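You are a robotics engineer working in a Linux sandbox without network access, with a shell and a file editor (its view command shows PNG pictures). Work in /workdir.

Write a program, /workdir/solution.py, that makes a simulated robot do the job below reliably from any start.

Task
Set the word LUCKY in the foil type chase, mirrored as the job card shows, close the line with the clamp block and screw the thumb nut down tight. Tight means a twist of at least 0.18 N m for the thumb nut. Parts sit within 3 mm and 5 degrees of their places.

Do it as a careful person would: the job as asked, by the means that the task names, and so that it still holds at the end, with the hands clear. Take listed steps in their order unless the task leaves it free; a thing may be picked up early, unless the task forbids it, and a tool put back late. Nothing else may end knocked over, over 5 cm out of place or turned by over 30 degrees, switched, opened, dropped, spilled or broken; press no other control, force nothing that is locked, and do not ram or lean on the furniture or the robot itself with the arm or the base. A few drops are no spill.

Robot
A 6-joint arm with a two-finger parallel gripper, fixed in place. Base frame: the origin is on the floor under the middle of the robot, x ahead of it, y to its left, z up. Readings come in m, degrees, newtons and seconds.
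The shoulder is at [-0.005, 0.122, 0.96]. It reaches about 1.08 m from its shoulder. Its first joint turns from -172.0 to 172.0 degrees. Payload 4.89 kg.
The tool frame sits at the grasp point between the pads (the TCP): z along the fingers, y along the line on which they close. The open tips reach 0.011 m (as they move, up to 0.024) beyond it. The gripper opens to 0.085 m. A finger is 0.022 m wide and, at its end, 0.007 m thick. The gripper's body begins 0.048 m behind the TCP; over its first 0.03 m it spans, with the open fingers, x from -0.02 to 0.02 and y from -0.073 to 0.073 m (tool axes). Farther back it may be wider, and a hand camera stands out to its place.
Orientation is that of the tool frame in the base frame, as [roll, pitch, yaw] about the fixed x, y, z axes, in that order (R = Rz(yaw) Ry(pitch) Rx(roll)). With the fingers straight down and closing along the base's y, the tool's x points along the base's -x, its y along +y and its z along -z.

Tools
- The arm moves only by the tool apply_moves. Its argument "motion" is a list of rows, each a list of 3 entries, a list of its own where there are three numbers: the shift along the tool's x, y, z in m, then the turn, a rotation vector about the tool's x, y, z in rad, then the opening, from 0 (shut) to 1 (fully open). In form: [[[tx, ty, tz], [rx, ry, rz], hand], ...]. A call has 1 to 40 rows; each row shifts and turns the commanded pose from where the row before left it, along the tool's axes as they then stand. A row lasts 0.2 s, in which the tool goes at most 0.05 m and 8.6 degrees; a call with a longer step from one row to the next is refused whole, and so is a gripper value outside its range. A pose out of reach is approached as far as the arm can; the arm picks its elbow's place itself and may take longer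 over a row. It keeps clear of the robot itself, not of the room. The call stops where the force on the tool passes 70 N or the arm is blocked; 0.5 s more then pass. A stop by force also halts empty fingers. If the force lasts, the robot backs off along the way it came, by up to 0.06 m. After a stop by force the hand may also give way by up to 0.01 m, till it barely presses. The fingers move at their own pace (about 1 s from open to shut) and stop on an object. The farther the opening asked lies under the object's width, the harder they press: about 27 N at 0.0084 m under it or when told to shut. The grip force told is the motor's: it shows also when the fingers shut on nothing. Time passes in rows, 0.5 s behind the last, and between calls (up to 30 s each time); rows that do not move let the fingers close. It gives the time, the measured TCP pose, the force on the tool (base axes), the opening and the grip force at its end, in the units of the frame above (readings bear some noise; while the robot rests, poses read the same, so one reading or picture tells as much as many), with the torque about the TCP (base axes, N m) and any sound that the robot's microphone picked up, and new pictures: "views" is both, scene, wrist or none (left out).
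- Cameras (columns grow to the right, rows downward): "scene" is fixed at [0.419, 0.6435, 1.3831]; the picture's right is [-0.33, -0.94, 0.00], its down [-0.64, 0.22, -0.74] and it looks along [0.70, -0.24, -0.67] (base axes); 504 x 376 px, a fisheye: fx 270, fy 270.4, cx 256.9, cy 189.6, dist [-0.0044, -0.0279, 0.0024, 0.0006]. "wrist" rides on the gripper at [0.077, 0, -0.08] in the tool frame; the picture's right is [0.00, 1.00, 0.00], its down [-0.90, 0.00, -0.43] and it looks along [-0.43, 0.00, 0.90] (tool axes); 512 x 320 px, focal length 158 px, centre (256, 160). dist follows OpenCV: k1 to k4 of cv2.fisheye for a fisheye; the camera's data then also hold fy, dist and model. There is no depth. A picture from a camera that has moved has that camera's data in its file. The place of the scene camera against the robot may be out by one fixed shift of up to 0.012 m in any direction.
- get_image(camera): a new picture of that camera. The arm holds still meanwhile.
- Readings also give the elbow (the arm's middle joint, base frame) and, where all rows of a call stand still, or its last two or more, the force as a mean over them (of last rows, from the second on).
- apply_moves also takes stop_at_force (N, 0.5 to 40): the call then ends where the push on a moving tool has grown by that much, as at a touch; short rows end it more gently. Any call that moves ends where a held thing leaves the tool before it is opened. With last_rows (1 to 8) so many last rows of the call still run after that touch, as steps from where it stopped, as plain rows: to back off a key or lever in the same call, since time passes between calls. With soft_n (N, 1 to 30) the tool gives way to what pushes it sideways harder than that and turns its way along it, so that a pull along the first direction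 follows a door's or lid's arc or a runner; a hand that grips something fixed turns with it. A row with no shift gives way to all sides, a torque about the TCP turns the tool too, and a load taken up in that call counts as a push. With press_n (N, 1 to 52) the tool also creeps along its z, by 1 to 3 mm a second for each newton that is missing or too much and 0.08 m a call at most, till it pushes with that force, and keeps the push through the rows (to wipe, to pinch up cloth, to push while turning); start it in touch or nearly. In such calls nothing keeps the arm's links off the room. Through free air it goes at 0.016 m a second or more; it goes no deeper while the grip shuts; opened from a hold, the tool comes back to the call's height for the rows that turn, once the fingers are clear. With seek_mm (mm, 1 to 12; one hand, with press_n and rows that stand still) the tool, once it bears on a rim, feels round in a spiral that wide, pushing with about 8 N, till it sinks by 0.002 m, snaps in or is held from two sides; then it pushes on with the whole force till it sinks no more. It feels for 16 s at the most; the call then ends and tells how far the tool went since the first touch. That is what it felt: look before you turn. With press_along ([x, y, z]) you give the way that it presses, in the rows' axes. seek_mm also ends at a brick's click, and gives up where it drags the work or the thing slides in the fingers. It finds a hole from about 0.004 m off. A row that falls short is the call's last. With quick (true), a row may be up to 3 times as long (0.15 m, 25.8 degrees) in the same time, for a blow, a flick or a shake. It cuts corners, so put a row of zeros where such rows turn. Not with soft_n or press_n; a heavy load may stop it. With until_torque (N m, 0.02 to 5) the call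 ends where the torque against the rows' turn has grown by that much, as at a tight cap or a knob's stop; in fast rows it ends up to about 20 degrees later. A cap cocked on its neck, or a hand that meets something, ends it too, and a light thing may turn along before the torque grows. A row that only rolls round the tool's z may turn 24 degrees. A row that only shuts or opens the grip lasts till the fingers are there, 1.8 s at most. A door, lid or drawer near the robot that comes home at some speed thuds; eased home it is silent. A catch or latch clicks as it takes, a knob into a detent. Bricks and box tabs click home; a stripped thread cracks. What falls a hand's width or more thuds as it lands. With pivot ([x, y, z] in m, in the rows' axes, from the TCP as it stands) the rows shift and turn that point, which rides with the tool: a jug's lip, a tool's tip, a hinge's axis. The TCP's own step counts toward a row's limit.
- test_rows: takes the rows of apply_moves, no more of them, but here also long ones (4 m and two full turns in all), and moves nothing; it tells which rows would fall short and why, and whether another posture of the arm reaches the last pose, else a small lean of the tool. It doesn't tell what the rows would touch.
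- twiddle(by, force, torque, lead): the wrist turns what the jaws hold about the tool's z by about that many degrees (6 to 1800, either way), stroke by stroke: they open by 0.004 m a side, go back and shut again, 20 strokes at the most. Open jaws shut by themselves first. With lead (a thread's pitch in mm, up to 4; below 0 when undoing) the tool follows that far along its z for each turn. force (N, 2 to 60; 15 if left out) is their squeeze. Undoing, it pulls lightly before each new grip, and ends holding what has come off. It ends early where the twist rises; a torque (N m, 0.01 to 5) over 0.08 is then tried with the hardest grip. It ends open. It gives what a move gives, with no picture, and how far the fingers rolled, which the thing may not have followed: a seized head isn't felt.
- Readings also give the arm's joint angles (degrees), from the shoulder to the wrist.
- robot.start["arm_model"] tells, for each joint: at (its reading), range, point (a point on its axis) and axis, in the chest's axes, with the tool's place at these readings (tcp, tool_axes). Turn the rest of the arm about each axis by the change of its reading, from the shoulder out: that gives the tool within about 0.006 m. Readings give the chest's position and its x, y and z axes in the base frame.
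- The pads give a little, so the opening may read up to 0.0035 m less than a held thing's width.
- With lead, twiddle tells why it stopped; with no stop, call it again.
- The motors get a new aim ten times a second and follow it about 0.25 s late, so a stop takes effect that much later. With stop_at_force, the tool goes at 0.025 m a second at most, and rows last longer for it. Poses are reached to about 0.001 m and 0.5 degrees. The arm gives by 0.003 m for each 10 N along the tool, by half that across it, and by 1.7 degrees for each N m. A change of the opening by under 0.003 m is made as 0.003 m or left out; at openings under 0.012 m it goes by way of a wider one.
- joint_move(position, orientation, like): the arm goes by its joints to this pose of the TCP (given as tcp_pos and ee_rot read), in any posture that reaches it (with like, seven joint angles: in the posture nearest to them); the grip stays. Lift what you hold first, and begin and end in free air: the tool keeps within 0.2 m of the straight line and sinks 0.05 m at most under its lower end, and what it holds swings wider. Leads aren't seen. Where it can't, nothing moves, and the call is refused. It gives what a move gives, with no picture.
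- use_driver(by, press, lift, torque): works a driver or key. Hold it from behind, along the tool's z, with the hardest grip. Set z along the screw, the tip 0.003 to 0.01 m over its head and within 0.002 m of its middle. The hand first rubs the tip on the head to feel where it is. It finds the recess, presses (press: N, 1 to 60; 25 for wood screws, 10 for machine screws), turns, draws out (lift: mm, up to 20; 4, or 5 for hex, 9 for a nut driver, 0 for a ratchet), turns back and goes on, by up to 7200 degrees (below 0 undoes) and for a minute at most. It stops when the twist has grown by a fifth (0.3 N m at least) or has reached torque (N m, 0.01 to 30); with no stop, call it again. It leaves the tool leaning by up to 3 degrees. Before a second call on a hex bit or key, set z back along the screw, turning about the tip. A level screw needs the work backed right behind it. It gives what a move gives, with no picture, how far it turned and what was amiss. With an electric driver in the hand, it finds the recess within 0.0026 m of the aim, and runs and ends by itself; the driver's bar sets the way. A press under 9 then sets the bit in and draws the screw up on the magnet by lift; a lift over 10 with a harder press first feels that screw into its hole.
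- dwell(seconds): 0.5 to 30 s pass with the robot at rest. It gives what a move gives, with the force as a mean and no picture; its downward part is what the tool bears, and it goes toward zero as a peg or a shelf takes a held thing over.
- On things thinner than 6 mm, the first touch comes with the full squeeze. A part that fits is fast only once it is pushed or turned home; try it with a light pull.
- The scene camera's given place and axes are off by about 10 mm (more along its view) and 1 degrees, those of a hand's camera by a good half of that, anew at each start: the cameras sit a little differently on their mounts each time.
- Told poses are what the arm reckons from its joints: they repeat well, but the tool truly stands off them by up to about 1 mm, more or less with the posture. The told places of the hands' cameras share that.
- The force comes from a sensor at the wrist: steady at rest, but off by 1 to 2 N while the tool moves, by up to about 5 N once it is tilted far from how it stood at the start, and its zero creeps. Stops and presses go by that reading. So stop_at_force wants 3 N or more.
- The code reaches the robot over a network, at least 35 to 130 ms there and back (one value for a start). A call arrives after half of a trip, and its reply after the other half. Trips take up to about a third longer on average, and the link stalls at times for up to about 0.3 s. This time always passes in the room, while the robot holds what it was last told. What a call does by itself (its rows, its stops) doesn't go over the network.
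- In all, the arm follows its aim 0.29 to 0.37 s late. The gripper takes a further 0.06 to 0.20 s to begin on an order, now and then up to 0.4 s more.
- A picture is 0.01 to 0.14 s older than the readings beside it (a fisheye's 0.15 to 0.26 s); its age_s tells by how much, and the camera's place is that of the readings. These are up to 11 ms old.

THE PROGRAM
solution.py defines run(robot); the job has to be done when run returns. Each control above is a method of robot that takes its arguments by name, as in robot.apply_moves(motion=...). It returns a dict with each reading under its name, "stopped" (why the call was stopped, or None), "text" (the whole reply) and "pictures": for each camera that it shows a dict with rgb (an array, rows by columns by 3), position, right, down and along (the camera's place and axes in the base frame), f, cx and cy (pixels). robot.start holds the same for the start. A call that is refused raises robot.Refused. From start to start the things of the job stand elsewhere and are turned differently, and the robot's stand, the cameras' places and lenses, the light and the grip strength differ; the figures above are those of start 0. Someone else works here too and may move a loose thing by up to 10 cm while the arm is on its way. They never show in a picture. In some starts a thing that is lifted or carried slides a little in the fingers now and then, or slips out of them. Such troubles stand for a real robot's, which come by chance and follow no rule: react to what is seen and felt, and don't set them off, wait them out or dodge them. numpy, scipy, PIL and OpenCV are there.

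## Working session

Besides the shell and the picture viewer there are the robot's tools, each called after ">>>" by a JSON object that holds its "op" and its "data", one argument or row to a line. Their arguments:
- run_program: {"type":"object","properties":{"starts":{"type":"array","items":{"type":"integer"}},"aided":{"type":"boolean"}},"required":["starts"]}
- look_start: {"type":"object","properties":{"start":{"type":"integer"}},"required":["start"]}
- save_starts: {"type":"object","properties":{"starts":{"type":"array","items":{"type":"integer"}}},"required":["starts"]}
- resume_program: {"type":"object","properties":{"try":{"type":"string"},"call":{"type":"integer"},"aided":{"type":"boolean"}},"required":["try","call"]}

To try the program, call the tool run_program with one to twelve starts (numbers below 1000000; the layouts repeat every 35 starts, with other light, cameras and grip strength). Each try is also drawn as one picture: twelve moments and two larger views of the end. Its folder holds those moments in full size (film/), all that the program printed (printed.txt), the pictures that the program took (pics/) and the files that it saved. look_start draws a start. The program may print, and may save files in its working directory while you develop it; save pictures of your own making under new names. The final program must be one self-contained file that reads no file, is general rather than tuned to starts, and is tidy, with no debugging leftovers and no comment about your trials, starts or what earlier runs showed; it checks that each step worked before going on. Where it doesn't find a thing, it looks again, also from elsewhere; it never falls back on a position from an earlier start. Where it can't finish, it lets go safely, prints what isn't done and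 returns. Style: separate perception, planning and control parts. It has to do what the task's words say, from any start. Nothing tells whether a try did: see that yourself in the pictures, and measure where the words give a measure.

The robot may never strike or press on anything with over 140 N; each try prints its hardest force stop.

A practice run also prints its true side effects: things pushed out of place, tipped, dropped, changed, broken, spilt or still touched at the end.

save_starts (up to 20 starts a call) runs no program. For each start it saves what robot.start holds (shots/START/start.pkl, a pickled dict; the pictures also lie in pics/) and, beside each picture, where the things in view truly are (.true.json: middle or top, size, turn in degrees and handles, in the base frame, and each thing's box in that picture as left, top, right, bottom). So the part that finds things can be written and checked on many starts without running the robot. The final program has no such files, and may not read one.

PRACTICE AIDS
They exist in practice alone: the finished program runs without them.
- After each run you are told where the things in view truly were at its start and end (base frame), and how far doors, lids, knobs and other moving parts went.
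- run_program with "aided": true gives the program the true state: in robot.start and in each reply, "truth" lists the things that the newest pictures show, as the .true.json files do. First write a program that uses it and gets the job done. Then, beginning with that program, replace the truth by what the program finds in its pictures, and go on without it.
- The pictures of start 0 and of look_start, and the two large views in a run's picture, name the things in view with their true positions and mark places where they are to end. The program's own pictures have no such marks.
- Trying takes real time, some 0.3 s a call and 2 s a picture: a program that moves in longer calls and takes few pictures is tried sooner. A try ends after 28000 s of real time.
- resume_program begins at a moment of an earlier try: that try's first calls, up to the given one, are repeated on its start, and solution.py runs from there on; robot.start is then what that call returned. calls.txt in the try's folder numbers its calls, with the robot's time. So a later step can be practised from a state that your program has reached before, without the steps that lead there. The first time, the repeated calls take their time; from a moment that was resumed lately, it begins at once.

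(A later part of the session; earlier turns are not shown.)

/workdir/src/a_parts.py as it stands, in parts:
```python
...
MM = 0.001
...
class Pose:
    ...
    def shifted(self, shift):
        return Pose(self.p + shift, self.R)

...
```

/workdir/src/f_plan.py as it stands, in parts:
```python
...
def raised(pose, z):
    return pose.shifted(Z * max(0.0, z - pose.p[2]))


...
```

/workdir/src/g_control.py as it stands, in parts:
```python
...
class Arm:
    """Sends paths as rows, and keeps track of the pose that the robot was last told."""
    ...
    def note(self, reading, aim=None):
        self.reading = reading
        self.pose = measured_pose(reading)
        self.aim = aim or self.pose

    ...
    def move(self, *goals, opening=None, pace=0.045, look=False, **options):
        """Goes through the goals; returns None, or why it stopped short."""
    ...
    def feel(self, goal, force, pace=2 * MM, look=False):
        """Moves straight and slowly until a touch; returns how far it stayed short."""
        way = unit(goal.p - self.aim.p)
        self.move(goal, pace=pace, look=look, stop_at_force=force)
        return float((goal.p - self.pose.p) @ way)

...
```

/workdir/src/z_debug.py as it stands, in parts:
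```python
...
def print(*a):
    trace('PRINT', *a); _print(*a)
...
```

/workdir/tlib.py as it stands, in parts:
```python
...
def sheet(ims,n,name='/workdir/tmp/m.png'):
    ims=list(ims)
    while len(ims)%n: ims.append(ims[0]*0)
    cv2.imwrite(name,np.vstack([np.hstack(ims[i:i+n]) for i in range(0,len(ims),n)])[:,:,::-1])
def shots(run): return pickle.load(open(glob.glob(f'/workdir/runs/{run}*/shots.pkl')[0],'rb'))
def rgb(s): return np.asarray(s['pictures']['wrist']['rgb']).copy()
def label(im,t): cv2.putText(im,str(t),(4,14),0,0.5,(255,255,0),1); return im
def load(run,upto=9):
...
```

```bash
cd /workdir && cat src/h_job.py; cat src/z_debug.py; cat build.py; cat lg.sh; cat tlib.py
```

```text
# ======================================================================== the job

class GiveUp(Exception):
    """The job cannot be finished."""


class Lookout:
    """Takes the camera round, and knows where the chase and the parts are."""

    def __init__(self, arm):
        self.arm = arm
        self.mount = Mount()
        self.chase = None
        self.seated = []            # the parts that are in their places
        self.overviews = []
        self.last_place = {}
        self.close_views = []

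    def view(self):
        return View(self.arm.reading, self.mount)

    def path_to(self, pose):
        return over_the_top(self.arm.aim, pose, self.mount.bench_z + TRAVEL_HEIGHT)

    def look_from(self, poses):
        """A picture from the first of the poses that is in reach, or None."""
        for pose in poses:
            path = self.path_to(pose)
            if within_arms_length(pose) and self.arm.can_reach(path):
                if not self.arm.move(*path, look=True):
                    return self.view()
        return None

    def look_at(self, target, distance, unlike=()):
        """A picture of the target along a line of sight that differs from those of some views."""
        return self.look_from(
            pose for pose in viewpoints(target, distance, self.mount.bench_z)
            if all(angle_between(pose.to_world(CAMERA_IN_HAND) - target, view.camera.p - target) > 20
                   for view in unlike))

    def sweep(self, toward):
        return filter(None, (self.look_from([pose]) for pose in lookouts(toward)))

    def survey(self):
        """Finds the chase, calibrates the camera over it and takes in its surroundings."""
        for view in self.sweep(bench_middle(self.view())):
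            rough, score = spot_chase(view, view.hand.p, 0.42)
            if score > 0.42 and self.survey_around(rough):
                return
        raise GiveUp('the chase was not found')

    def survey_around(self, rough):
        views = list(filter(None, (self.look_from([pose]) for pose in calibration_poses(rough.p))))
        if len(views) < 3:
            return False
        calibrate(self.mount, views, rough.p)
        rough, score = max((spot_chase(view, rough.p, 0.16) for view in views), key=lambda f: f[1])
        if score < 0.5:
            return False
        self.chase = settle_chase(views, rough)
        wide = [self.look_at(self.chase.to_world((x, 0, 0)), distance)
                for x, distance in ((0.2, 0.3), (-0.25, 0.21))]
        self.overviews = list(filter(None, wide))
        calibrate(self.mount, views + self.overviews, rough.p)
        self.chase = settle_chase(views, upright((*rough.p[:2], self.mount.bench_z), rough.yaw))
        return self.mount.known

    def seated_poses(self):
        return {part: self.chase @ seat(part) for part in self.seated}

    def follow_chase(self, view, held=None):
        """Brings the chase's pose up to date; False if it had been moved or is not seen."""
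        view = view.without({**self.seated_poses(), **(held or {})})
        pose = fit_outline([view], chase_outline, self.chase)
        score = support(view, chase_outline, pose)
        trace('follow', self.chase.to_local(pose.p) * 1000, wrap(pose.yaw - self.chase.yaw), score)  #DBG
        if score > 0.45:
            self.chase = pose
            return True
        views = []
        for _ in range(3):
            views += filter(None, [self.look_at(self.chase.p, 0.26, views)])
            rough, score = spot_chase(views[-1], self.chase.p, 0.25) if views else (None, 0)
            if score > 0.42:
                turned = 180 * (abs(wrap(rough.yaw - self.chase.yaw)) > 90)
                self.chase = fit_outline(views, chase_outline, rough @ upright((0, 0, 0), turned))
                return False
        raise GiveUp('the chase was lost from sight')

    def search_views(self, part):
        """Pictures in which to search for a part, each with the place to search around."""
        home = self.chase.to_world((-0.25 if part.letter else 0.2, 0, 0))
        if part not in self.last_place:
            yield from ((view, home) for view in self.overviews[::-1 if part.letter else 1])
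        centre, distance = self.last_place.get(part, home), 0.22 if part.letter else 0.27
        around = [centre + turn(Z, self.chase.yaw + k * 90) @ (0.14, 0, 0) for k in range(4)]
        for place in (centre, *around, self.chase.p, home):
            yield self.look_at(np.append(place[:2], self.mount.bench_z), distance), place
        yield from ((view, view.hand.p) for view in self.sweep(centre))

    def is_empty_channel(self, part, pose):
        """The open channel is as dark and as wide as the block, but lies lower."""
        local = self.chase.inverse() @ pose
        return (part is BLOCK and abs(local.p[0]) < 0.08 and abs(local.p[1]) < 0.01
                and abs(wrap(local.yaw, 180)) < 10 and local.p[2] + part.half[2] < WALL_Z + 5 * MM)

    def locate(self, part):
        """The pose of a part, as seen from close by."""
        misses = []
        for view, place in self.search_views(part):
            found = sightings(view.without(self.seated_poses()), part, place, 0.3) if view else []
            trace('sightings', part.name, [(p.p * 1000, round(p.yaw), round(float(s), 2)) for p, s in found])  #DBG
            for rough, score in found:
                if score > 0.35 and sum(apart(rough.p, miss) < 0.02 for miss in misses) < 1 + (score > 0.7):
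                    pose = self.close_in(part, rough.p)
                    if pose and not self.is_empty_channel(part, pose):
                        self.last_place[part] = pose.p
                        return pose
                    misses.append(rough.p)
        raise GiveUp(f'the {part.name} was not found')

    def close_in(self, part, place):
        """Looks from several sides until two pictures agree on the part."""
        views, seen = [], []
        for _ in range(4):
            view = self.look_at(place, 0.16, views[-2:])
            if view is None:
                return None
            views.append(view)
            pose, score = sightings(view.without(self.seated_poses()), part, place, 0.14, 2)[0]
            trace('close', part.name, pose.p * 1000, pose.yaw, score)  #DBG
            if score < 0.6 or (part.letter and read_letter(view, pose) is not part):
                if len(views) > 1 and not seen:
                    return None
                continue
            place, seen = pose.p, seen[-1:] + [(view, pose)]
            pose = triangulate(part, seen) if len(seen) == 2 else None
            if pose and part is BLOCK:
                sign = sum(hole_sign(view, pose) for view, _ in seen)
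                trace('hole', sign)  #DBG
                pose = pose @ upright((0, 0, 0), 180 * (sign < 0)) if abs(sign) > 0.2 else None
            if pose:
                self.close_views = [view for view, _ in seen]
                return pose
        return None

    def track(self, part, expected, free=ON_BENCH):
        """The part's pose near where it is expected in the newest picture, or None."""
        view = self.view()
        pose = refine([view], part, expected, free)
        score = likeness(view, part, pose)
        trace('track', part.name, expected.to_local(pose.p) * 1000, wrap(pose.yaw - expected.yaw), score)  #DBG
        return pose if score > 0.55 else None


class Setter:
    """Picks the parts up and seats them."""

    def __init__(self, robot):
        self.arm = Arm(robot)
        self.eyes = Lookout(self.arm)

    def carry_path(self, part, held, start, target):
        """Hand poses that take a held part up, across and over a target pose."""
        z = self.eyes.mount.bench_z + CARRY_HEIGHT + part.half[2]
        z = max(z, start.p[2] + 0.015, target.p[2] + 0.015)
        return [raised(pose, z) @ held.inverse() for pose in (start, target)]

    def plan(self, part, pose, ruled_out):
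        """A grasp that the arm can reach, and the pose that the part is to be taken to."""
        eyes = self.eyes
        spots = None
        for grasp in ranked_grasps(part, pose, eyes.close_views):
            hand, held = pose @ grasp.hand, grasp.hand.inverse()
            fetch = eyes.path_to(hand.shifted(0.04 * pose.R[:, 2])) + [hand]
            if any(np.allclose(hand.R, other.R, atol=0.15) and apart(hand.p, other.p) < 4 * MM
                   and grasp.opening > opening - MM for other, opening in ruled_out):
                continue
            if not self.arm.can_reach(fetch):
                continue
            if grasp.final:
                targets = [eyes.chase @ seat(part)]
            else:
                spots = spots or free_spots(eyes.overviews + eyes.close_views,
                                            (pose.p + eyes.chase.p) / 2, eyes.mount.bench_z)
                targets = [upright(spot + part.half[2] * Z, pose.yaw) for spot in spots]
            for target in targets:
                if self.arm.can_reach(fetch + self.carry_path(part, held, pose, target)
                                      + [target @ grasp.hand]):
                    trace('plan', part.name, grasp.final, grasp.hand.p * 1000, wrap(grasp.hand.yaw + 180), 180 - grasp.hand.tilt, grasp.opening, target.p)  #DBG
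                    return grasp, target
        raise GiveUp(f'the {part.name} cannot be reached')

    def withdraw(self, opening, way=Z):
        self.arm.move(opening=opening)
        self.arm.move(self.arm.aim.shifted(0.045 * way), pace=0.015, look=True)

    def pick(self, part, pose, grasp, ruled_out):
        """Takes hold of the part; gives its pose in the hand, or None."""
        arm, up = self.arm, pose.R[:, 2]
        free = (0, 1) if part is NUT else ON_BENCH
        above = (pose @ grasp.hand).shifted(0.04 * up)
        if arm.move(*self.eyes.path_to(above), opening=grasp.opening, look=True):
            return None
        pose = self.eyes.track(part, pose, free)
        if pose is None:
            return None
        hand = pose @ grasp.hand
        arm.move(hand.shifted(0.033 * up))
        short = arm.feel(hand, 6, pace=3 * MM, look=True)
        seen = self.eyes.track(part, pose, free)
        if seen and apart(seen.p, pose.p) < 3 * MM:
            if short < 2 * MM:
                arm.move(opening=0)
                if arm.holds(grasp.width):
                    along = pose.to_local(arm.pose.p) * (1, 0, 1) + grasp.hand.p * Y
                    return grasp.hand.inverse() if part is NUT else Pose(along, grasp.hand.R).inverse()
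            ruled_out.append((hand, grasp.opening))
        self.withdraw(grasp.opening, up)
        return None

    def carry(self, part, held, target, width):
        """Takes the held part over its target; False if it slipped out on the way."""
        arm = self.arm
        arm.move(*self.carry_path(part, held, arm.aim @ held, target), pace=0.025, look=True)
        self.eyes.last_place[part] = (arm.pose @ held).p
        return arm.holds(width)

    def sight_in(self, part, held):
        """Measures the held part and the chase in one picture; gives the part's pose in the hand."""
        view = self.eyes.view()
        expected = view.hand @ held
        steady = refine([view], part, expected, ON_BENCH if part is BLOCK else (0, 1))
        slid = refine([view], part, steady, IN_PADS)
        scores = [likeness(view, part, pose) for pose in (steady, slid)]
        trace('inhand', part.name, expected.to_local(steady.p) * 1000, wrap(steady.yaw - expected.yaw), expected.to_local(slid.p) * 1000, np.degrees(rotvec(expected.R.T @ slid.R)), np.array(scores))  #DBG
        pose = slid if scores[1] > scores[0] + 0.06 else steady
        if max(scores) < 0.5 or not self.eyes.follow_chase(view, {part: pose}):
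            return None
        return view.hand.inverse() @ pose

    def lower(self, part, held, width):
        """Lowers the held part into the chase; False if it would not go in."""
        arm = self.arm
        gap = 5 * MM if part.letter else 0
        for dx, dy in ((0, 0), (0, 0), (0, 0.7), (0, -0.7), (-1, 0), (1, 0), (0, 1.4), (0, -1.4)):
            if not self.carry(part, held, self.eyes.chase @ seat(part).shifted(gap * X), width):
                return False
            measured = self.sight_in(part, held)
            if measured is None:
                continue
            held = measured
            hand = self.eyes.chase @ seat(part).shifted((gap + dx * MM, dy * MM, 0)) @ held.inverse()
            arm.move(hand.shifted(0.032 * Z), pace=0.01)
            trace('err', self.eyes.chase.R.T @ (arm.pose.p - arm.aim.p) * 1000)  #DBG
            short = arm.feel(hand.shifted(-3 * MM * Z), 5) - 3 * MM
            trace('lower', part.name, dx, dy, 'short', short * 1000, 'err', self.eyes.chase.R.T @ (arm.pose.p - hand.p) * 1000, wrap(arm.pose.yaw - hand.yaw), 'T', self.eyes.chase.R.T @ arm.reading['wrist_torque'])  #DBG
            if not arm.holds(width):
                return False
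            if short < (6.5 if part is NUT else 5) * MM:
                return True
        return False

    def push_home(self, part):
        """Slides the held part toward the head of the line until it meets it."""
        arm, way = self.arm, -self.eyes.chase.R[:, 0]
        arm.move(arm.aim.shifted(1.2 * MM * Z))
        short = arm.feel(arm.aim.shifted((9 if part.letter else 2) * MM * way), 4, pace=MM)
        trace('push', short * 1000)  #DBG

    def tighten(self):
        """Screws the held nut down; True if it came tight at the end of its thread."""
        self.arm.seek()
        total = 0
        for _ in range(5):
            rolled, tight = self.arm.screw(720)
            total += rolled
            if tight:
                trace('tight', total)  #DBG
                return True
        return False

    def is_seated(self, part):
        """Whether the newest picture shows the part in its place."""
        view, eyes = self.eyes.view(), self.eyes
        eyes.follow_chase(view, {part: eyes.chase @ seat(part)})
        place = eyes.chase @ seat(part)
        pose = refine([view], part, place)
        error, score = place.inverse() @ pose, likeness(view, part, pose)
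        trace('seated', part.name, error.p * 1000, error.yaw, score)  #DBG
        return score > 0.55 and np.linalg.norm(error.p) < 2 * MM and (part is NUT or abs(error.yaw) < 3.5)

    def set_down(self, held, target, opening):
        self.arm.feel((target @ held.inverse()).shifted(-4 * MM * Z), 5)
        self.withdraw(opening)

    def install(self, part):
        ruled_out = []
        for _ in range(10):
            pose = self.eyes.locate(part)
            grasp, target = self.plan(part, pose, ruled_out)
            held = self.pick(part, pose, grasp, ruled_out)
            if held is None:
                continue
            opening = grasp.width + 11 * MM
            if not grasp.final:
                if self.carry(part, held, target, grasp.width):
                    self.set_down(held, target, opening)
            elif self.lower(part, held, grasp.width):
                fast = self.tighten() if part is NUT else self.push_home(part) or True
                self.withdraw(max(opening, self.arm.opening))
                if self.is_seated(part) and fast:
                    self.eyes.seated.append(part)
                    return
            elif self.arm.holds(grasp.width):
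                raise GiveUp(f'the {part.name} does not go in')
            self.arm.move(opening=opening)
        raise GiveUp(f'the {part.name} could not be seated')


def run(robot):
    setter = Setter(robot)
    steps = [*LINE, BLOCK, NUT]
    try:
        setter.eyes.survey()
        for part in steps:
            setter.install(part)
        print('Done: the word is set, the line closed and the nut tight.')
    except GiveUp as reason:
        left = ', '.join(part.name for part in steps if part not in setter.eyes.seated)
        print(f'Not done: {left} ({reason}).')
    setter.arm.move(raised(setter.arm.aim, setter.eyes.mount.bench_z + 0.16))
import pickle as _pickle, time as _time
np.set_printoptions(suppress=True, precision=2, linewidth=220)
_LOG = open('log.txt', 'w')
_SHOTS = []
_print = print
def trace(*a):
    _print(*[round(float(x), 3) if isinstance(x, (float, np.floating)) else x for x in a], file=_LOG, flush=True)
def print(*a):
    trace('PRINT', *a); _print(*a)
class _Recorder:
    def __init__(s, robot):
        s._r = robot; s.start = robot.start; s.Refused = robot.Refused; s.n = 0
        _SHOTS.append({**robot.start, 'pictures': {'wrist': robot.start['pictures']['wrist']}} if 'wrist' in (robot.start.get('pictures') or {}) else robot.start)
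    def __getattr__(s, name):
        def call(**kw):
            s.n += 1
            l = getattr(s._r, name)(**kw)
            if name == 'test_rows':
                if l.get('would fall short'): trace('   #%d test_rows' % s.n, str(l.get('would fall short'))[:110])
                return l
            pic = ''
            if l.get('pictures'): pic = 'PIC%d' % len(_SHOTS); _SHOTS.append(l)
            extra = [x[:90] for x in l['text'].split('\n') if x.split(':')[0] not in ('mean force','time','tcp_pos','ee_rot','force','wrist_torque','opening','grasp_force','joint angles','elbow','chest position','chest axes',"joints allow a turn about the tool's z of") and 'as much as was asked' not in x and 'picture' not in x]
            trace('   #%d' % s.n, name[:5], len(kw.get('motion', [])), 't', l['time'], np.array(l['tcp_pos']) * 1000, np.array(l['ee_rot']), 'F', np.array(l['force']), 'T', np.array(l['wrist_torque']), 'op', round(l['opening'] * 1000, 1), pic, *extra)
            return l
        return call
_run = run
def run(robot):
    t = _time.process_time()
    try:
        _run(_Recorder(robot))
    except Exception:
        import traceback; trace(traceback.format_exc()); raise
    finally:
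        trace('cpu', _time.process_time() - t)
        _pickle.dump(_SHOTS, open('shots.pkl', 'wb'))
import sys, glob
mode=sys.argv[1]; extra=sys.argv[2:]
files=sorted(glob.glob('src/[a-y]_*.py'))+extra
text='\n'.join(open(f).read() for f in files)
if mode=='final': text=''.join(l for l in text.splitlines(True) if not l.rstrip().endswith('#DBG'))
else: text+='\n'+open('src/z_debug.py').read()
compile(text,'solution.py','exec'); open('solution.py','w').write(text); print(len(text.splitlines()),'lines')
#!/bin/bash
# lg.sh RUN_start  : traces only (plus stops)
grep -v '^   #[0-9]* test_rows' runs/$1*/log.txt | grep -Ev '^   #.* op [0-9.]+ *(PIC[0-9]+)? *$' | sed -E 's/array//g; s/np.float64//g; s/^   (#[0-9]+ [a-z]+) .* op /   \1 op /; s/ +/ /g' | cut -c1-${2:-170}
import pickle, json, glob, time, sys
import numpy as np, cv2
np.set_printoptions(suppress=True,precision=2,linewidth=200)
def trace(*a): print(*[round(float(x),3) if isinstance(x,(float,np.floating)) else x for x in a])
for _f in sorted(glob.glob('/workdir/src/[a-y]_*.py')): exec(compile(open(_f).read(),_f,'exec'))
def start(s):
    d=pickle.load(open(f'/workdir/shots/{s}/start.pkl','rb')); t={}
    for c in ['scene','wrist']:
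        for x in json.load(open(f'/workdir/shots/{s}/pics/000_{c}.true.json'))['things']: t[x['name']]=x
    return d,t
def draw(v,im,outline,pose,col=(0,255,0),k=1):
    e=outline(pose.to_local(v.camera.p))
    for u in (v.project(pose.to_world(e[:,:3]))+0.5)*k-0.5: cv2.circle(im,(int(round(u[0])),int(round(u[1]))),0,col,-1)
def sheet(ims,n,name='/workdir/tmp/m.png'):
    ims=list(ims)
    while len(ims)%n: ims.append(ims[0]*0)
    cv2.imwrite(name,np.vstack([np.hstack(ims[i:i+n]) for i in range(0,len(ims),n)])[:,:,::-1])
def shots(run): return pickle.load(open(glob.glob(f'/workdir/runs/{run}*/shots.pkl')[0],'rb'))
def rgb(s): return np.asarray(s['pictures']['wrist']['rgb']).copy()
def label(im,t): cv2.putText(im,str(t),(4,14),0,0.5,(255,255,0),1); return im
def load(run,upto=9):
    a=shots(run); m=Mount(); V=[View(x,m) if x.get('pictures') else None for x in a]; truth={}
    for x in a[::-1]:
        for t in x.get('truth',[]): truth[t['name']]=t
    k=[i for i,x in enumerate(a) if x['opening']<0.06][0]
    g=globals(); tr=g['trace']; g['trace']=lambda *a:0
    calibrate(m,V[1:k],np.array(truth['type chase']['centre'])); g['trace']=tr
    for v in V: v.correct(); v.mask_gripper()
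    return a,V,truth,k
import re as _re
def replay(run):
    a=shots(run); m=Mount(); L=open(glob.glob(f'/workdir/runs/{run}*/log.txt')[0]).read()
    c=[l for l in L.split('\n') if l.startswith('calib')][-1]; n=[float(x) for x in _re.findall(r'-?\d+\.?\d*',c)]
    m.error=np.r_[np.array(n[2:5])/1000,np.radians(n[5:8])]; m.bench_z=0.85+n[8]/1000; m.known=True
    return a,lambda i:View(a[i],m)
def tru(a,i,name):
    for j in range(i,-1,-1):
        for t in a[j].get('truth',[]):
            if name in t['name']: return t
def crop(v,p,outline=None,half=28,size=200):
    k=max(1,size//(2*half)+1); u=v.project(p.p[None])[0].round().astype(int).clip(0,[511,319]); im=cv2.resize(np.pad(v.rgb.astype(np.uint8),((half,half),(half,half),(0,0))),None,fx=k,fy=k,interpolation=cv2.INTER_CUBIC)
    if outline:
        e=outline(p.to_local(v.camera.p))
        for q in (v.project(p.to_world(e[:,:3]))+half+0.5)*k-0.5: cv2.circle(im,(int(round(q[0])),int(round(q[1]))),1,(0,255,0),-1)
    return cv2.resize(im[u[1]*k:(u[1]+2*half)*k,u[0]*k:(u[0]+2*half)*k],(size,size),interpolation=cv2.INTER_AREA)
def face(v,part,p,size=200):
    g=plane_grid((0,0),part.half[2]-0.2*MM,0.018,0.036/size)[::-1]; im=v.rectify(v.rgb,p.to_world(g),cv2.INTER_CUBIC).clip(0,255).astype(np.uint8)[:size,:size].copy()
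    for s in FONT[part.letter][1]: cv2.polylines(im,[(np.array(s)*[1,-1]*size/36+size/2).astype(np.int32)],False,(255,0,0),1)
    return im
```

```bash
cd /workdir && ls runs | tail -5; ./lg.sh 014_start1 200 | head -150
```

```text
012_start8
012_start9
013_start0
014_start0
014_start1
spot [0.65, 0.51, 0.44, 0.41]
calib 290 0.332 [4.35 0.53 6.36] [-0.28 0.1 -0.91] -0.259 [0.13 0.15 0.28 0.44 0.73 1.61 0.15]
spot [0.69, 0.48, 0.41, 0.35]
spot [0.6, 0.45, 0.5, 0.39]
spot [0.63, 0.48, 0.32, 0.24]
spot [0.7, 0.36, 0.51, 0.21]
spot [0.6, 0.33, 0.33, 0.39]
settle [(([691.8 , 20.98, 849.74]), 45.79, 0.69), (([691.64, 20.85, 849.74]), -134.2, 1.02)]
calib 711 0.484 [4.91 0.14 5.86] [-0.31 -0.15 -0.11] -0.774 [0.06 0.08 0.1 0.19 0.18 0.13 0.13]
settle [(([691.46, 20.92, 849.23]), 44.93, 0.7), (([691.42, 20.87, 849.23]), -135.07, 1.03)]
sightings letter Y [(([845.13, 144.38, 872.73]), -128, 1.06), (([870.48, 280.88, 860.73]), -129, 0.61), (([961.75, 187.35, 872.73]), -110, 0.61)]
close letter Y [844.84 144.18 872.73] -128.605 1.063
close letter Y [844.93 143.28 872.73] -128.35 1.07
tri letter Y [845.47 144.1 871.34] -128.3 ground 10.617 tilt 0.0 [1.02 1.02]
plan letter Y True [ 1.5 0. 24.6] 0.0 0.0 0.039 [0.74 0.07 0.88]
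track letter Y [0.17 0.04 0. ] -0.588 1.069
track letter Y [ 0.07 -0.14 0. ] 0.337 1.044
inhand letter Y [ 0.12 -1.34 -0. ] 0.0 [ 0.61 -1.47 0.33] [ 0. -1.2 0. ] [1.03 1.04]
follow [0.51 0.06 0. ] 0.059 0.751
err [-0.11 -0.02 -0.08]
lower letter Y 0 0 short 0.817 err [-0.51 0.11 0.82] 0.206 T [0.01 0.09 0. ]
push 4.287
follow [-0.2 -0.06 0. ] 0.052 0.753
seated letter Y [0.15 0.3 0. ] -0.186 1.073
sightings letter K [(([964.12, 191.37, 872.73]), -129, 1.01), (([861.72, 268.68, 872.73]), 70, 0.37), (([898.93, 94.73, 872.73]), -96, 0.36)]
close letter K [964.59 191.39 872.73] -129.213 1.047
close letter K [964.13 190.01 872.73] -129.066 0.998
tri letter K [965.56 191.49 870.9 ] -128.9 ground 10.177 tilt 1.496 [0.99 1.03]
plan letter K True [ 6.15 0. 26.15] 0.0 10.0 0.039 [0.73 0.06 0.88]
track letter K [ 0.51 -0.31 0. ] -0.162 1.063
track letter K [-0.66 0.25 0. ] 0.218 1.017
inhand letter K [ 1.94 -1.41 -0. ] 0.0 [ 3.14 -1.5 0.59] [ 0. -2.78 0. ] [0.78 0.82]
follow [ 0.09 -0.17 0. ] -0.145 0.749
err [-0.34 -0.48 0.31]
lower letter K 0 0 short 2.277 err [-0.19 -0.36 2.28] 0.299 T [ 0.04 0.01 -0.02]
push 6.28
follow [-0.04 -0.03 0. ] -0.018 0.741
seated letter K [1.42 0.38 0. ] 0.052 1.006
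sightings letter C [(([914.47, 231.02, 872.73]), -129, 1.04), (([795.6 , 184.14, 860.73]), -160, 0.46), (([914.24, 95.01, 860.73]), -38, 0.34)]
close letter C [914.44 231.29 872.73] -128.305 1.054
close letter C [914.84 230.19 872.73] -128.121 1.051
tri letter C [915.41 231.25 870.85] -128.0 ground 10.128 tilt 0.0 [1.03 1.03]
plan letter C True [ 3. 0. 24.6] 0.0 0.0 0.039 [0.71 0.04 0.88]
track letter C [ 0.03 -0.2 0. ] -0.57 1.061
track letter C [-0.24 0.14 0. ] -0.229 1.026
inhand letter C [-0.44 -1.17 0. ] 0.0 [-0.44 -1.17 0. ] [0. 0. 0.] [1. 1.]
follow [-0.28 0.21 0. ] 0.195 0.739
err [ 0.26 -0.23 -0.37]
lower letter C 0 0 short 0.228 err [-0.01 -0.12 0.23] 0.222 T [0.04 0.04 0. ]
push 4.532
follow [ 0.07 -0.02 0. ] -0.042 0.733
seated letter C [0.62 0.05 0. ] 0.891 1.08
sightings letter U [(([795.8 , 183.77, 872.73]), -128, 1.05), (([930.09, 273.52, 872.73]), 141, 0.48), (([895.26, 105.91, 872.73]), -123, 0.4)]
close letter U [795.99 183.78 872.73] -128.894 1.062
close letter U [795.14 183.66 872.73] -128.131 1.066
tri letter U [795.93 183.78 871.48] -128.4 ground 10.75 tilt 1.653 [1.06 1.06]
plan letter U True [ 2.5 0. 24.6] 0.0 0.0 0.039 [0.7 0.03 0.88]
track letter U [ 0.42 -0. 0. ] 0.191 1.084
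track letter U [-0.04 -0.1 0. ] -0.605 1.025
inhand letter U [ 0.05 -0.79 -0. ] 0.0 [ 0.66 -0.79 0.44] [-0. -1.04 0. ] [1.07 1.08]
follow [ 0.09 -0.1 0. ] -0.093 0.771
err [-0.18 -0.25 -0.56]
lower letter U 0 0 short 0.75 err [-0.03 0.06 0.75] 0.356 T [0.01 0.03 0. ]
push 4.57
follow [-0.32 -0.06 0. ] 0.082 0.781
seated letter U [0.28 0.59 0. ] -0.324 1.024
sightings letter L [(([895.18, 104.66, 872.73]), -129, 1.04), (([842.64, 285.36, 872.73]), 137, 0.9), (([934.57, 201.42, 886.73]), 77, 0.88)]
close letter L [895.23 104.23 872.73] -128.744 1.07
close letter L [895.54 103.25 872.73] -128.829 1.071
tri letter L [896.05 104.11 871.04] -128.6 ground 10.318 tilt 0.0 [1.03 1.03]
plan letter L True [ 4. 0. 24.6] 0.0 0.0 0.039 [0.69 0.02 0.88]
track letter L [0.05 0.08 0. ] 0.831 1.068
track letter L [-0.02 -0.17 0. ] -0.022 1.04
inhand letter L [-0.5 -0.86 0. ] 0.0 [-0.65 -0.82 0.28] [-0. 1.44 -0. ] [0.94 0.94]
follow [0.08 0.11 0. ] 0.014 0.751
err [-0.08 0.73 -0.11]
lower letter L 0 0 short 0.217 err [-0.31 0.57 0.22] 0.16 T [-0.04 0.01 -0.01]
push 3.772
follow [ 0.38 -0.08 0. ] -0.07 0.796
seated letter L [0.01 0.03 0. ] 0.188 1.076
sightings clamp block [(([ 550.41, -245.24, 858.73]), 27, 1.11), (([ 693.31, -153.8 , 884.73]), 45, 0.33), (([ 712.96, -132.42, 858.73]), 147, 0.14)]
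close clamp block [ 550.76 -244.83 858.73] 27.742 1.193
close clamp block [ 550.5 -245.2 858.73] 27.822 1.186
tri clamp block [ 550.49 -245.08 858.85] 27.7 ground 0.127 tilt 0.359 [1.14 1.13]
hole -2.877
plan clamp block True [-10. 0. 26.4] 0.0 0.0 0.039 [ 0.66 -0.01 0.87]
track clamp block [ 0.26 -0.15 0. ] -0.142 1.27
track clamp block [-0.11 0.18 0. ] 0.071 1.219
inhand clamp block [-0.15 -1.28 0. ] 0.073 [-0.14 -1.26 0. ] [-0. 0.62 0.07] [0.99 0.99]
follow [-0.23 -0.21 0. ] -0.06 0.72
err [-0.09 -0.19 -0.15]
lower clamp block 0 0 short 0.026 err [-0.47 0.2 0.03] 0.363 T [ 0.03 0.16 -0.01]
push 1.213
follow [-0.11 0.19 0. ] -0.005 0.877
seated clamp block [-0.73 0.35 0. ] 0.275 0.577
sightings thumb nut [(([583.42, -91.25, 857.23]), 22, 1.1), (([781.22, -74.31, 857.23]), 1, 0.5), (([770.73, 154.96, 883.23]), 0, 0.42)]
close thumb nut [ 660.13 -181.96 869.23] -0.062 0.484
close thumb nut [583.12 -91.46 857.23] 13.864 0.986
close thumb nut [582.81 -92.02 857.23] -5.602 0.888
tri thumb nut [583.53 -91.77 856.11] 28.9 ground -1.112 tilt 3.829 [0.87 1. ]
plan thumb nut True [ 0. 0. 20.8] 0.0 0.0 0.042 [ 0.65 -0.02 0.89]
track thumb nut [-0.72 -0.47 0. ] 0.0 0.911
track thumb nut [-0.78 0.22 0. ] 0.0 1.003
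inhand thumb nut [ 2.15 -0.91 -0. ] 0.0 [ 3.74 -0.86 2.06] [ 0. -3.28 0. ] [0.83 0.82]
follow [-0.32 0.08 0. ] 0.004 0.842
err [-0.48 1.22 -0.39]
lower thumb nut 0 0 short 4.874 err [-0.09 0.76 4.87] 0.289 T [-0.08 -0.01 -0.03]
 #134 apply op 27.2 the tool went since the first touch: [-0.0002, -0.0001, -0.0003] stopped in row 5: it sank and bears again, or is held from two sides; the commanded pose i
 #135 twidd op 41.6 fingers rolled: 720.0 strokes: 5
 #136 twidd op 41.6 fingers rolled: 720.0 strokes: 5
 #137 twidd op 41.6 fingers rolled: 437.0 strokes: 5 stopped: the twist at the wrist rose to the torque asked for
tight 1877.0
follow [ 0.31 -0.11 0. ] 0.169 0.714
seated thumb nut [0.42 0.34 0. ] -0.371 1.055
PRINT Done: the word is set, the line closed and the nut tight.
cpu 29.69
```

```bash
cd /workdir && grep -v test_rows runs/014_start1/log.txt | sed -n 18,48p | cut -c1-260; ls runs/014_start1; python - <<'E'
import pickle
a=pickle.load(open('/workdir/runs/014_start1/shots.pkl','rb'))
print({k:(v if k not in('pictures','truth') else '...') for k,v in a[14].items()})
print(a[14]['truth'][:3])
E
```

```text
settle [(array([691.46,  20.92, 849.23]), 44.93, 0.7), (array([691.42,  20.87, 849.23]), -135.07, 1.03)]
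sightings letter Y [(array([845.13, 144.38, 872.73]), -128, 1.06), (array([870.48, 280.88, 860.73]), -129, 0.61), (array([961.75, 187.35, 872.73]), -110, 0.61)]
   #18 apply 4 t 33.2 [860.2 147.9 954.3] [-179.9   15.1 -169.6] F [-0.6 -0.9 -1.2] T [ 0.15 -0.11  0.03] op 85.3 PIC9
close letter Y [844.84 144.18 872.73] -128.605 1.063
   #20 apply 11 t 36.9 [853.7 164.2 951.9] [ 179.8    9.8 -114.6] F [-0.3  0.   0. ] T [-0.01 -0.03  0.  ] op 85.3 PIC10
close letter Y [844.93 143.28 872.73] -128.35 1.07
tri letter Y [845.47 144.1  871.34] -128.3 ground 10.617 tilt 0.0 [1.02 1.02]
plan letter Y True [ 1.5  0.  24.6] 0.0 0.0 0.039 [0.74 0.07 0.88]
   #23 apply 6 t 39.5 [844.5 143.2 935.6] [ 179.8    0.  -128.3] F [0.3 0.2 0.2] T [-0.02  0.04  0.  ] op 39.2 PIC11
track letter Y [0.17 0.04 0.  ] -0.588 1.069
   #24 apply 2 t 40.7 [844.3 143.  928.9] [ 179.8   -0.1 -128.8] F [-0.2 -0.2 -0.2] T [ 0.03 -0.04  0.  ] op 39.2 
   #25 apply 13 t 44.0 [844.5 143.2 895.9] [ 179.8    0.  -128.8] F [ 0.  -0.3 -0.5] T [ 0.03 -0.01  0.01] op 39.2 PIC12
track letter Y [ 0.07 -0.14  0.  ] 0.337 1.044
   #26 apply 1 t 45.4 [844.5 143.2 896. ] [ 179.8   -0.1 -128.8] F [ 0.3 -0.4  0. ] T [0.02 0.01 0.01] op 25.2 
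   #27 apply 10 t 48.1 [737.5  67.1 947.8] [ 179.9   -0.2 -134.8] F [ 0.6 -0.2 -1.4] T [0.03 0.08 0.  ] op 25.2 PIC13
inhand letter Y [ 0.12 -1.34 -0.  ] 0.0 [ 0.61 -1.47  0.33] [ 0.  -1.2  0. ] [1.03 1.04]
follow [0.51 0.06 0.  ] 0.059 0.751
   #28 apply 3 t 49.6 [738.4  65.9 933.3] [ 179.9   -0.2 -134.8] F [-0.3 -0.3 -0.7] T [ 0.05 -0.05  0.  ] op 25.2 
err [-0.11 -0.02 -0.08]
   #29 apply 19 t 54.0 [738.8  66.1 902.2] [ 179.9   -0.2 -134.8] F [ 0.  -0.2  0.2] T [ 0.06 -0.07  0.  ] op 25.2 
lower letter Y 0 0 short 0.817 err [-0.51  0.11  0.82] 0.206 T [0.01 0.09 0.  ]
   #30 apply 2 t 55.2 [738.3  66.1 903. ] [ 179.9   -0.2 -134.8] F [-0.1 -0.4 -0.9] T [ 0.08 -0.03  0.  ] op 25.2 
   #31 apply 10 t 57.3 [741.5  69.3 903. ] [ 179.8   -0.5 -134.9] F [-1.  -0.5 -1. ] T [ 0.    0.   -0.03] op 25.2 
push 4.287
   #32 apply 1 t 58.8 [741.5  69.3 903. ] [ 179.8   -0.5 -134.9] F [-0.1 -0.4 -0.5] T [ 0.03 -0.02 -0.01] op 35.6 
   #33 apply 4 t 60.4 [741.5  69.2 948.2] [ 179.8   -0.5 -134.9] F [ 0.3 -0.2  0.2] T [ 0.05  0.04 -0.03] op 35.6 PIC14
follow [-0.2  -0.06  0.  ] 0.052 0.753
seated letter Y [0.15 0.3  0.  ] -0.186 1.073
sightings letter K [(array([964.12, 191.37, 872.73]), -129, 1.01), (array([861.72, 268.68, 872.73]), 70, 0.37), (array([898.93,  94.73, 872.73]), -96, 0.36)]
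   #35 apply 10 t 64.8 [978.6 195.1 952.7] [-179.9   14.8 -167.6] F [-1.  -0.3 -1. ] T [ 0.04 -0.18  0.  ] op 35.6 PIC15
close letter K [964.59 191.39 872.73] -129.213 1.047
calls.txt
film
film.png
log.txt
pics
printed.txt
shots.pkl
solution.py
{'stopped': None, 'text': "time: 60.4\ntcp_pos: [0.7415, 0.0692, 0.9482]\nee_rot: [179.8, -0.5, -134.9]\nforce: [0.3, -0.2, 0.2]\nwrist_torque: [0.05, 0.04, -0.03]\nopening: 0.0356\ngrasp_force: 0.0\njoint angles: [-5.4, 29.2, 0.0, 81.7, 110.5, 90.3, -50.5]\nelbow: [0.267, -0.013, 1.3309]\njoints allow a turn about the tool's z of: [220.0, -120.0]\nchest position: [0.0, -0.0001, 0.9601]\nchest axes: [[1.0, 0.0, 0.0], [0.0, 1.0, 0.0], [0.0, 0.0, 1.0]]", 'time': 60.4, 'tcp_pos': [0.7415, 0.0692, 0.9482], 'ee_rot': [179.8, -0.5, -134.9], 'force': [0.3, -0.2, 0.2], 'wrist_torque': [0.05, 0.04, -0.03], 'opening': 0.0356, 'grasp_force': 0.0, 'joint angles': [-5.4, 29.2, 0.0, 81.7, 110.5, 90.3, -50.5], 'elbow': [0.267, -0.013, 1.3309], "joints allow a turn about the tool's z of": [220.0, -120.0], 'chest position': [0.0, -0.0001, 0.9601], 'chest axes': [[1.0, 0.0, 0.0], [0.0, 1.0, 0.0], [0.0, 0.0, 1.0]], 'truth': '...', 'pictures': '...'}
[{'name': 'letter y type', 'centre': [0.743, 0.071, 0.878], 'size': [0.022, 0.025, 0.023], 'yaw': -135.0, 'tilt': 0, 'foot_top_z': [0.866, 0.889]}, {'name': 'letter k type', 'centre': [0.967, 0.192, 0.872], 'size': [0.021, 0.025, 0.023], 'yaw': -129.0, 'tilt': 0, 'foot_top_z': [0.86, 0.883]}, {'name': 'letter c type', 'centre': [0.917, 0.232, 0.872], 'size': [0.019, 0.025, 0.023], 'yaw': -129.0, 'tilt': 0, 'foot_top_z': [0.86, 0.883]}]
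```

```bash
cd /workdir && python - <<'E'
from tlib import *
ims=[]
for s in (0,2,5,8,25,33):
    a=shots(f'012_start{s}'); ims.append(label(rgb(a[9]),s))
sheet(ims,3)
E
grep -h -i -E "left the|slip|leaves|lost" runs/01[34]*/log.txt | cut -c1-300 | head
```

```text
(no output)
```

View /workdir/tmp/m.png

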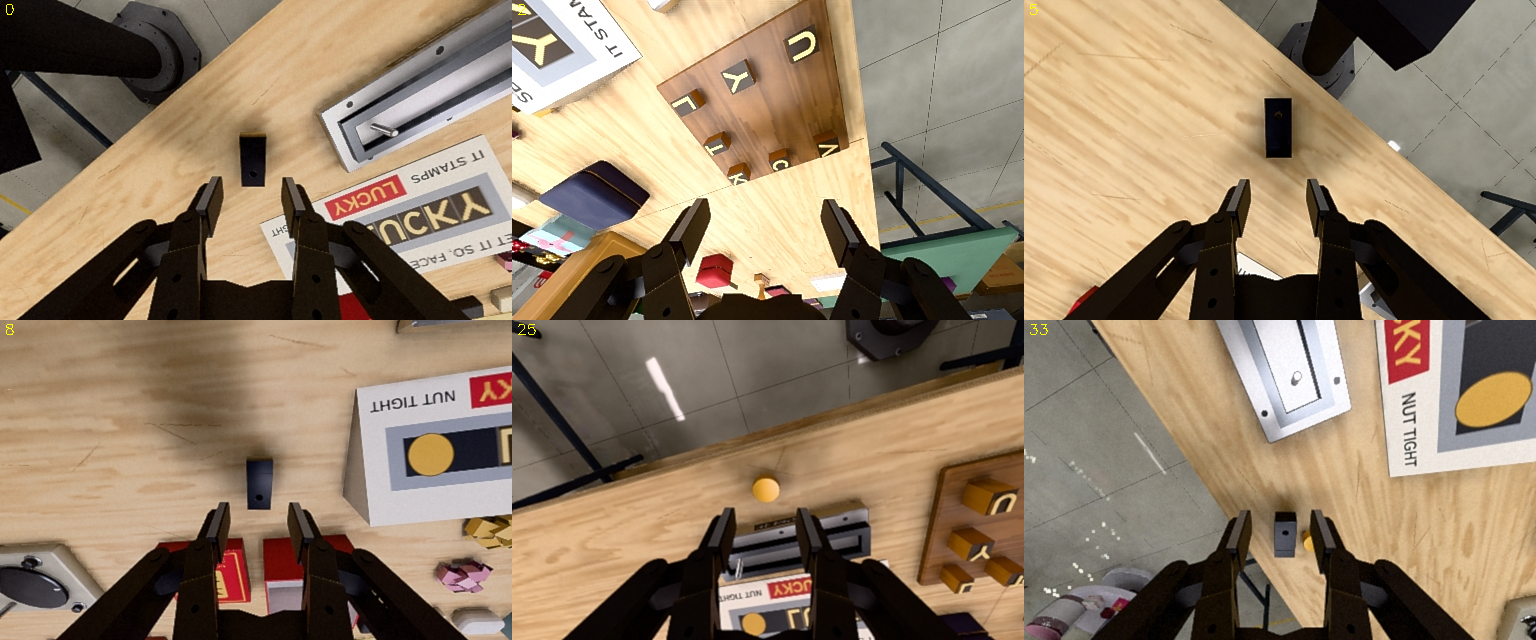

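```bash
cd /workdir && grep -E '^   #(12[6-9]|13[0-9]|140)' runs/014_start1/log.txt | cut -c1-330; sed -n '120,145p' runs/014_start1/calls.txt | cut -c1-150
cat > tmp/x_seek.py <<'E'
def run(robot):
    arm = Arm(robot); arm.opening = 0
    top = arm.aim
    for dx, dy, mm in ((9, 0, 3), (0, 6, 3), (-4.5, 0, 3), (0, -3, 3), (0, -5, 5), (2, 0, 5), (0, 0, 5)):
        hand = top.shifted(np.array([dx, dy, 0]) * MM)
        arm.move(hand, pace=0.01)
        short = arm.feel(hand.shifted(-0.035 * Z), 5) - 3 * MM
        t = arm.reading['time']
        rows, _ = arm.rows([arm.aim] * 5)
        arm.note(robot.apply_moves(motion=rows, press_n=8, seek_mm=mm))
        print(dx, dy, mm, 'short', round(short * 1000, 1), 'end', ((arm.pose.p - top.p) * 1000 + (0, 0, 32)).round(1), 'dt', round(arm.reading['time'] - t, 1), arm.reading['stopped'], arm.reading.get('the tool went since the first touch'))
        arm.move(raised(arm.aim, top.p[2]), pace=0.01)
E
python build.py dev tmp/x_seek.py
```

```text
   #127 apply 29 t 239.3 [583.7 -92.1 917.2] [-179.7    0.3   29.5] F [ 0.  -0.5 -0.2] T [ 0.07 -0.01  0.  ] op 42.0 PIC48
   #128 apply 2 t 240.5 [583.4 -93.2 910.2] [-179.7    0.3   29.5] F [ 0.   0.  -0.6] T [-0.01  0.    0.  ] op 42.0 
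   #129 apply 12 t 243.6 [584.  -92.9 877.4] [-179.7    0.3   29.5] F [ 0.   0.1 -0.2] T [-0.02  0.01  0.01] op 42.0 PIC49
   #130 apply 1 t 245.2 [584.  -92.9 877.5] [-179.7    0.3   29.1] F [-0.4  0.   0.2] T [ 0.04 -0.05  0.01] op 27.2 
   #131 apply 29 t 251.7 [650.8 -20.7 939.7] [ 179.6   -0.3 -134.8] F [-0.2 -0.3 -0.4] T [ 0.04 -0.03 -0.02] op 27.2 PIC50
   #132 apply 2 t 253.0 [653.5 -19.9 944.6] [ 179.6   -0.3 -134.8] F [ 0.2 -0.2 -0.8] T [ 0.02  0.02 -0.02] op 27.2 
   #133 apply 19 t 256.8 [652.9 -19.8 917.9] [ 179.6   -0.3 -134.8] F [ 0.4 -0.4 -0.1] T [ 0.05  0.07 -0.03] op 27.2 
   #134 apply 5 t 261.8 [652.7 -19.9 917.7] [ 179.8    0.3 -134.8] F [ 1.7 -0.6 -0.1] T [0.03 0.08 0.  ] op 27.2  the tool went since the first touch: [-0.0002, -0.0001, -0.0003] stopped in row 5: it sank and bears again, or is held from two sides; the commanded pose i
   #135 twidd 0 t 304.9 [651.6 -20.6 915.9] [179.3  -0.3  45.4] F [ 0.2 -0.1 -0.6] T [ 0.01  0.04 -0.01] op 41.6  fingers rolled: 720.0 strokes: 5
   #136 twidd 0 t 356.1 [650.9 -20.8 914.2] [179.1   0.4  45.6] F [ 0.6 -0.5 -0.3] T [ 0.07  0.11 -0.02] op 41.6  fingers rolled: 720.0 strokes: 5
   #137 twidd 0 t 403.3 [651.8 -20.4 913.5] [-179.1    0.7 -168.6] F [ 0.3 -0.2  0.1] T [ 0.03  0.05 -0.02] op 41.6  fingers rolled: 437.0 strokes: 5 stopped: the twist at the wrist rose to the torque asked for
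   #138 apply 1 t 404.2 [651.9 -20.4 913.5] [-179.1    0.7 -168.6] F [ 0.1 -0.5  0.1] T [ 0.08  0.03 -0.02] op 41.6 
   #139 apply 4 t 405.8 [651.7 -20.4 958.8] [-179.1    0.7 -168.6] F [ 0.1 -0.6 -0.6] T [ 0.08  0.03 -0.02] op 41.6 PIC51
   #140 apply 3 t 407.2 [ 651.6  -20.5 1009.4] [-179.1    0.7 -168.6] F [ 0.1 -0.3 -0.5] T [ 0.04  0.03 -0.01] op 41.6 
120 225.5 s apply_moves
121 226.2 s test_rows
122 228.3 s apply_moves
123 228.9 s test_rows
124 231.8 s apply_moves
125 232.7 s test_rows
126 232.8 s test_rows
127 239.3 s apply_moves
128 240.5 s apply_moves
129 243.6 s apply_moves
130 245.2 s apply_moves
131 251.7 s apply_moves
132 253.0 s apply_moves
133 256.8 s apply_moves
134 261.8 s apply_moves
135 304.9 s twiddle
136 356.1 s twiddle
137 403.3 s twiddle
138 404.2 s apply_moves
139 405.8 s apply_moves
140 407.2 s apply_moves
1364 lines
```

>>> {"op": "resume_program", "data": {
  "try": "014_start1",
  "call": 132,
  "aided": true
}}

```text
start 1: the program ran to its end; ended at 340 s after 28 calls; force stops 0; side effects: chase nut is still touched; picture: runs/015_start1/film.png
truly, at the start (base frame, m): letter y type middle [0.847, 0.144, 0.872], turned -129.0 degrees; letter k type middle [0.967, 0.192, 0.872], turned -129.0 degrees; letter c type middle [0.917, 0.232, 0.872], turned -129.0 degrees; letter u type middle [0.797, 0.184, 0.872], turned -129.0 degrees; letter l type middle [0.897, 0.104, 0.872], turned -129.0 degrees; clamp block middle [0.552, -0.245, 0.859], turned -152.0 degrees; thumb nut middle [0.585, -0.092, 0.858], turned -138.0 degrees; job card middle [0.719, -0.13, 0.875], turned -136.0 degrees; gift box middle [0.792, -0.297, 0.878], turned -135.0 degrees; type chase middle [0.693, 0.021, 0.87], turned -135.0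 degrees; gift box lid middle [0.693, -0.396, 0.86], turned -135.0 degrees; star bow middle [0.912, -0.092, 0.862], turned 45.0 degrees
truly, at the end (base frame, m): letter y type middle [0.742, 0.071, 0.878], turned -136.0 degrees; letter k type middle [0.727, 0.056, 0.878], turned -136.0 degrees; letter c type middle [0.712, 0.042, 0.878], turned -136.0 degrees; letter u type middle [0.698, 0.029, 0.878], turned -136.0 degrees; letter l type middle [0.684, 0.016, 0.878], turned -136.0 degrees; clamp block middle [0.658, -0.009, 0.875], turned -136.0 degrees; thumb nut middle [0.649, -0.018, 0.925], turned 60.0 degrees; type chase middle [0.691, 0.022, 0.87], turned -136.0 degrees; job card middle [0.719, -0.13, 0.875], turned -136.0 degrees; star bow middle [0.912, -0.092, 0.862], turned 45.0 degrees; type board middle [0.882, 0.188, 0.855], turned -129.0 degrees; gift box middle [0.792, -0.297, 0.878], turned -135.0 degrees; star bow middle [0.976, -0.156, 0.862], turned 45.0 degrees; letter v type middle [0.867, 0.272, 0.872], turned -129.0 degrees; gift box lid middle [0.693, -0.396, 0.86], turned -135.0 degrees; jewel case lid middle [1.061, -0.029, 0.889], turned to -0.0 degrees (shut 0.0, open 98.0)
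truly, parts that move: ribbon winder reel table turns from 0 (shut) to 360 (open) degrees: 0 at the start, 0 to 0 on the way, 0 at the end; jewel case lid turns from 0 (shut) to 98 (open) degrees: -0 at the start, -0 to -0 on the way, -0 at the end
9 0 3 short 5.4 end [ 9.8 -0.8 -0. ] dt 3.5 stopped in row 5: it sank and bears again, or is held from two sides; the commanded pose is now the measured one [0.0008, -0.0012, -0.0053]
0 6 3 short 5.1 end [-0.7  2.5  4.2] dt 6.7 stopped in row 5: it sank and bears again, or is held from two sides; the commanded pose is now the measured one [-0.0013, -0.0039, -0.0009]
-4.5 0 3 short 6.2 end [-2.7  3.4  5.1] dt 6.3 stopped in row 5: it sank and bears again, or is held from two sides; the commanded pose is now the measured one [0.0012, 0.0035, -0.0012]
0 -3 3 short 6.4 end [ 1.9 -5.6  0.9] dt 5.6 stopped in row 5: it sank and bears again, or is held from two sides; the commanded pose is now the measured one [0.0015, -0.0033, -0.0054]
0 -5 5 short 6.0 end [ 1.  -6.3  0.6] dt 3.9 stopped in row 5: it sank and bears again, or is held from two sides; the commanded pose is now the measured one [0.001, -0.0011, -0.0053]
2 0 5 short 5.9 end [ 4.5 -3.4  0.7] dt 5.6 stopped in row 5: it sank and bears again, or is held from two sides; the commanded pose is now the measured one [0.0023, -0.003, -0.0053]
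0 0 5 short 5.8 end [-3.1  2.8  4.7] dt 8.4 stopped in row 5: it sank and bears again, or is held from two sides; the commanded pose is now the measured one [-0.0032, 0.0032, -0.0009]
```

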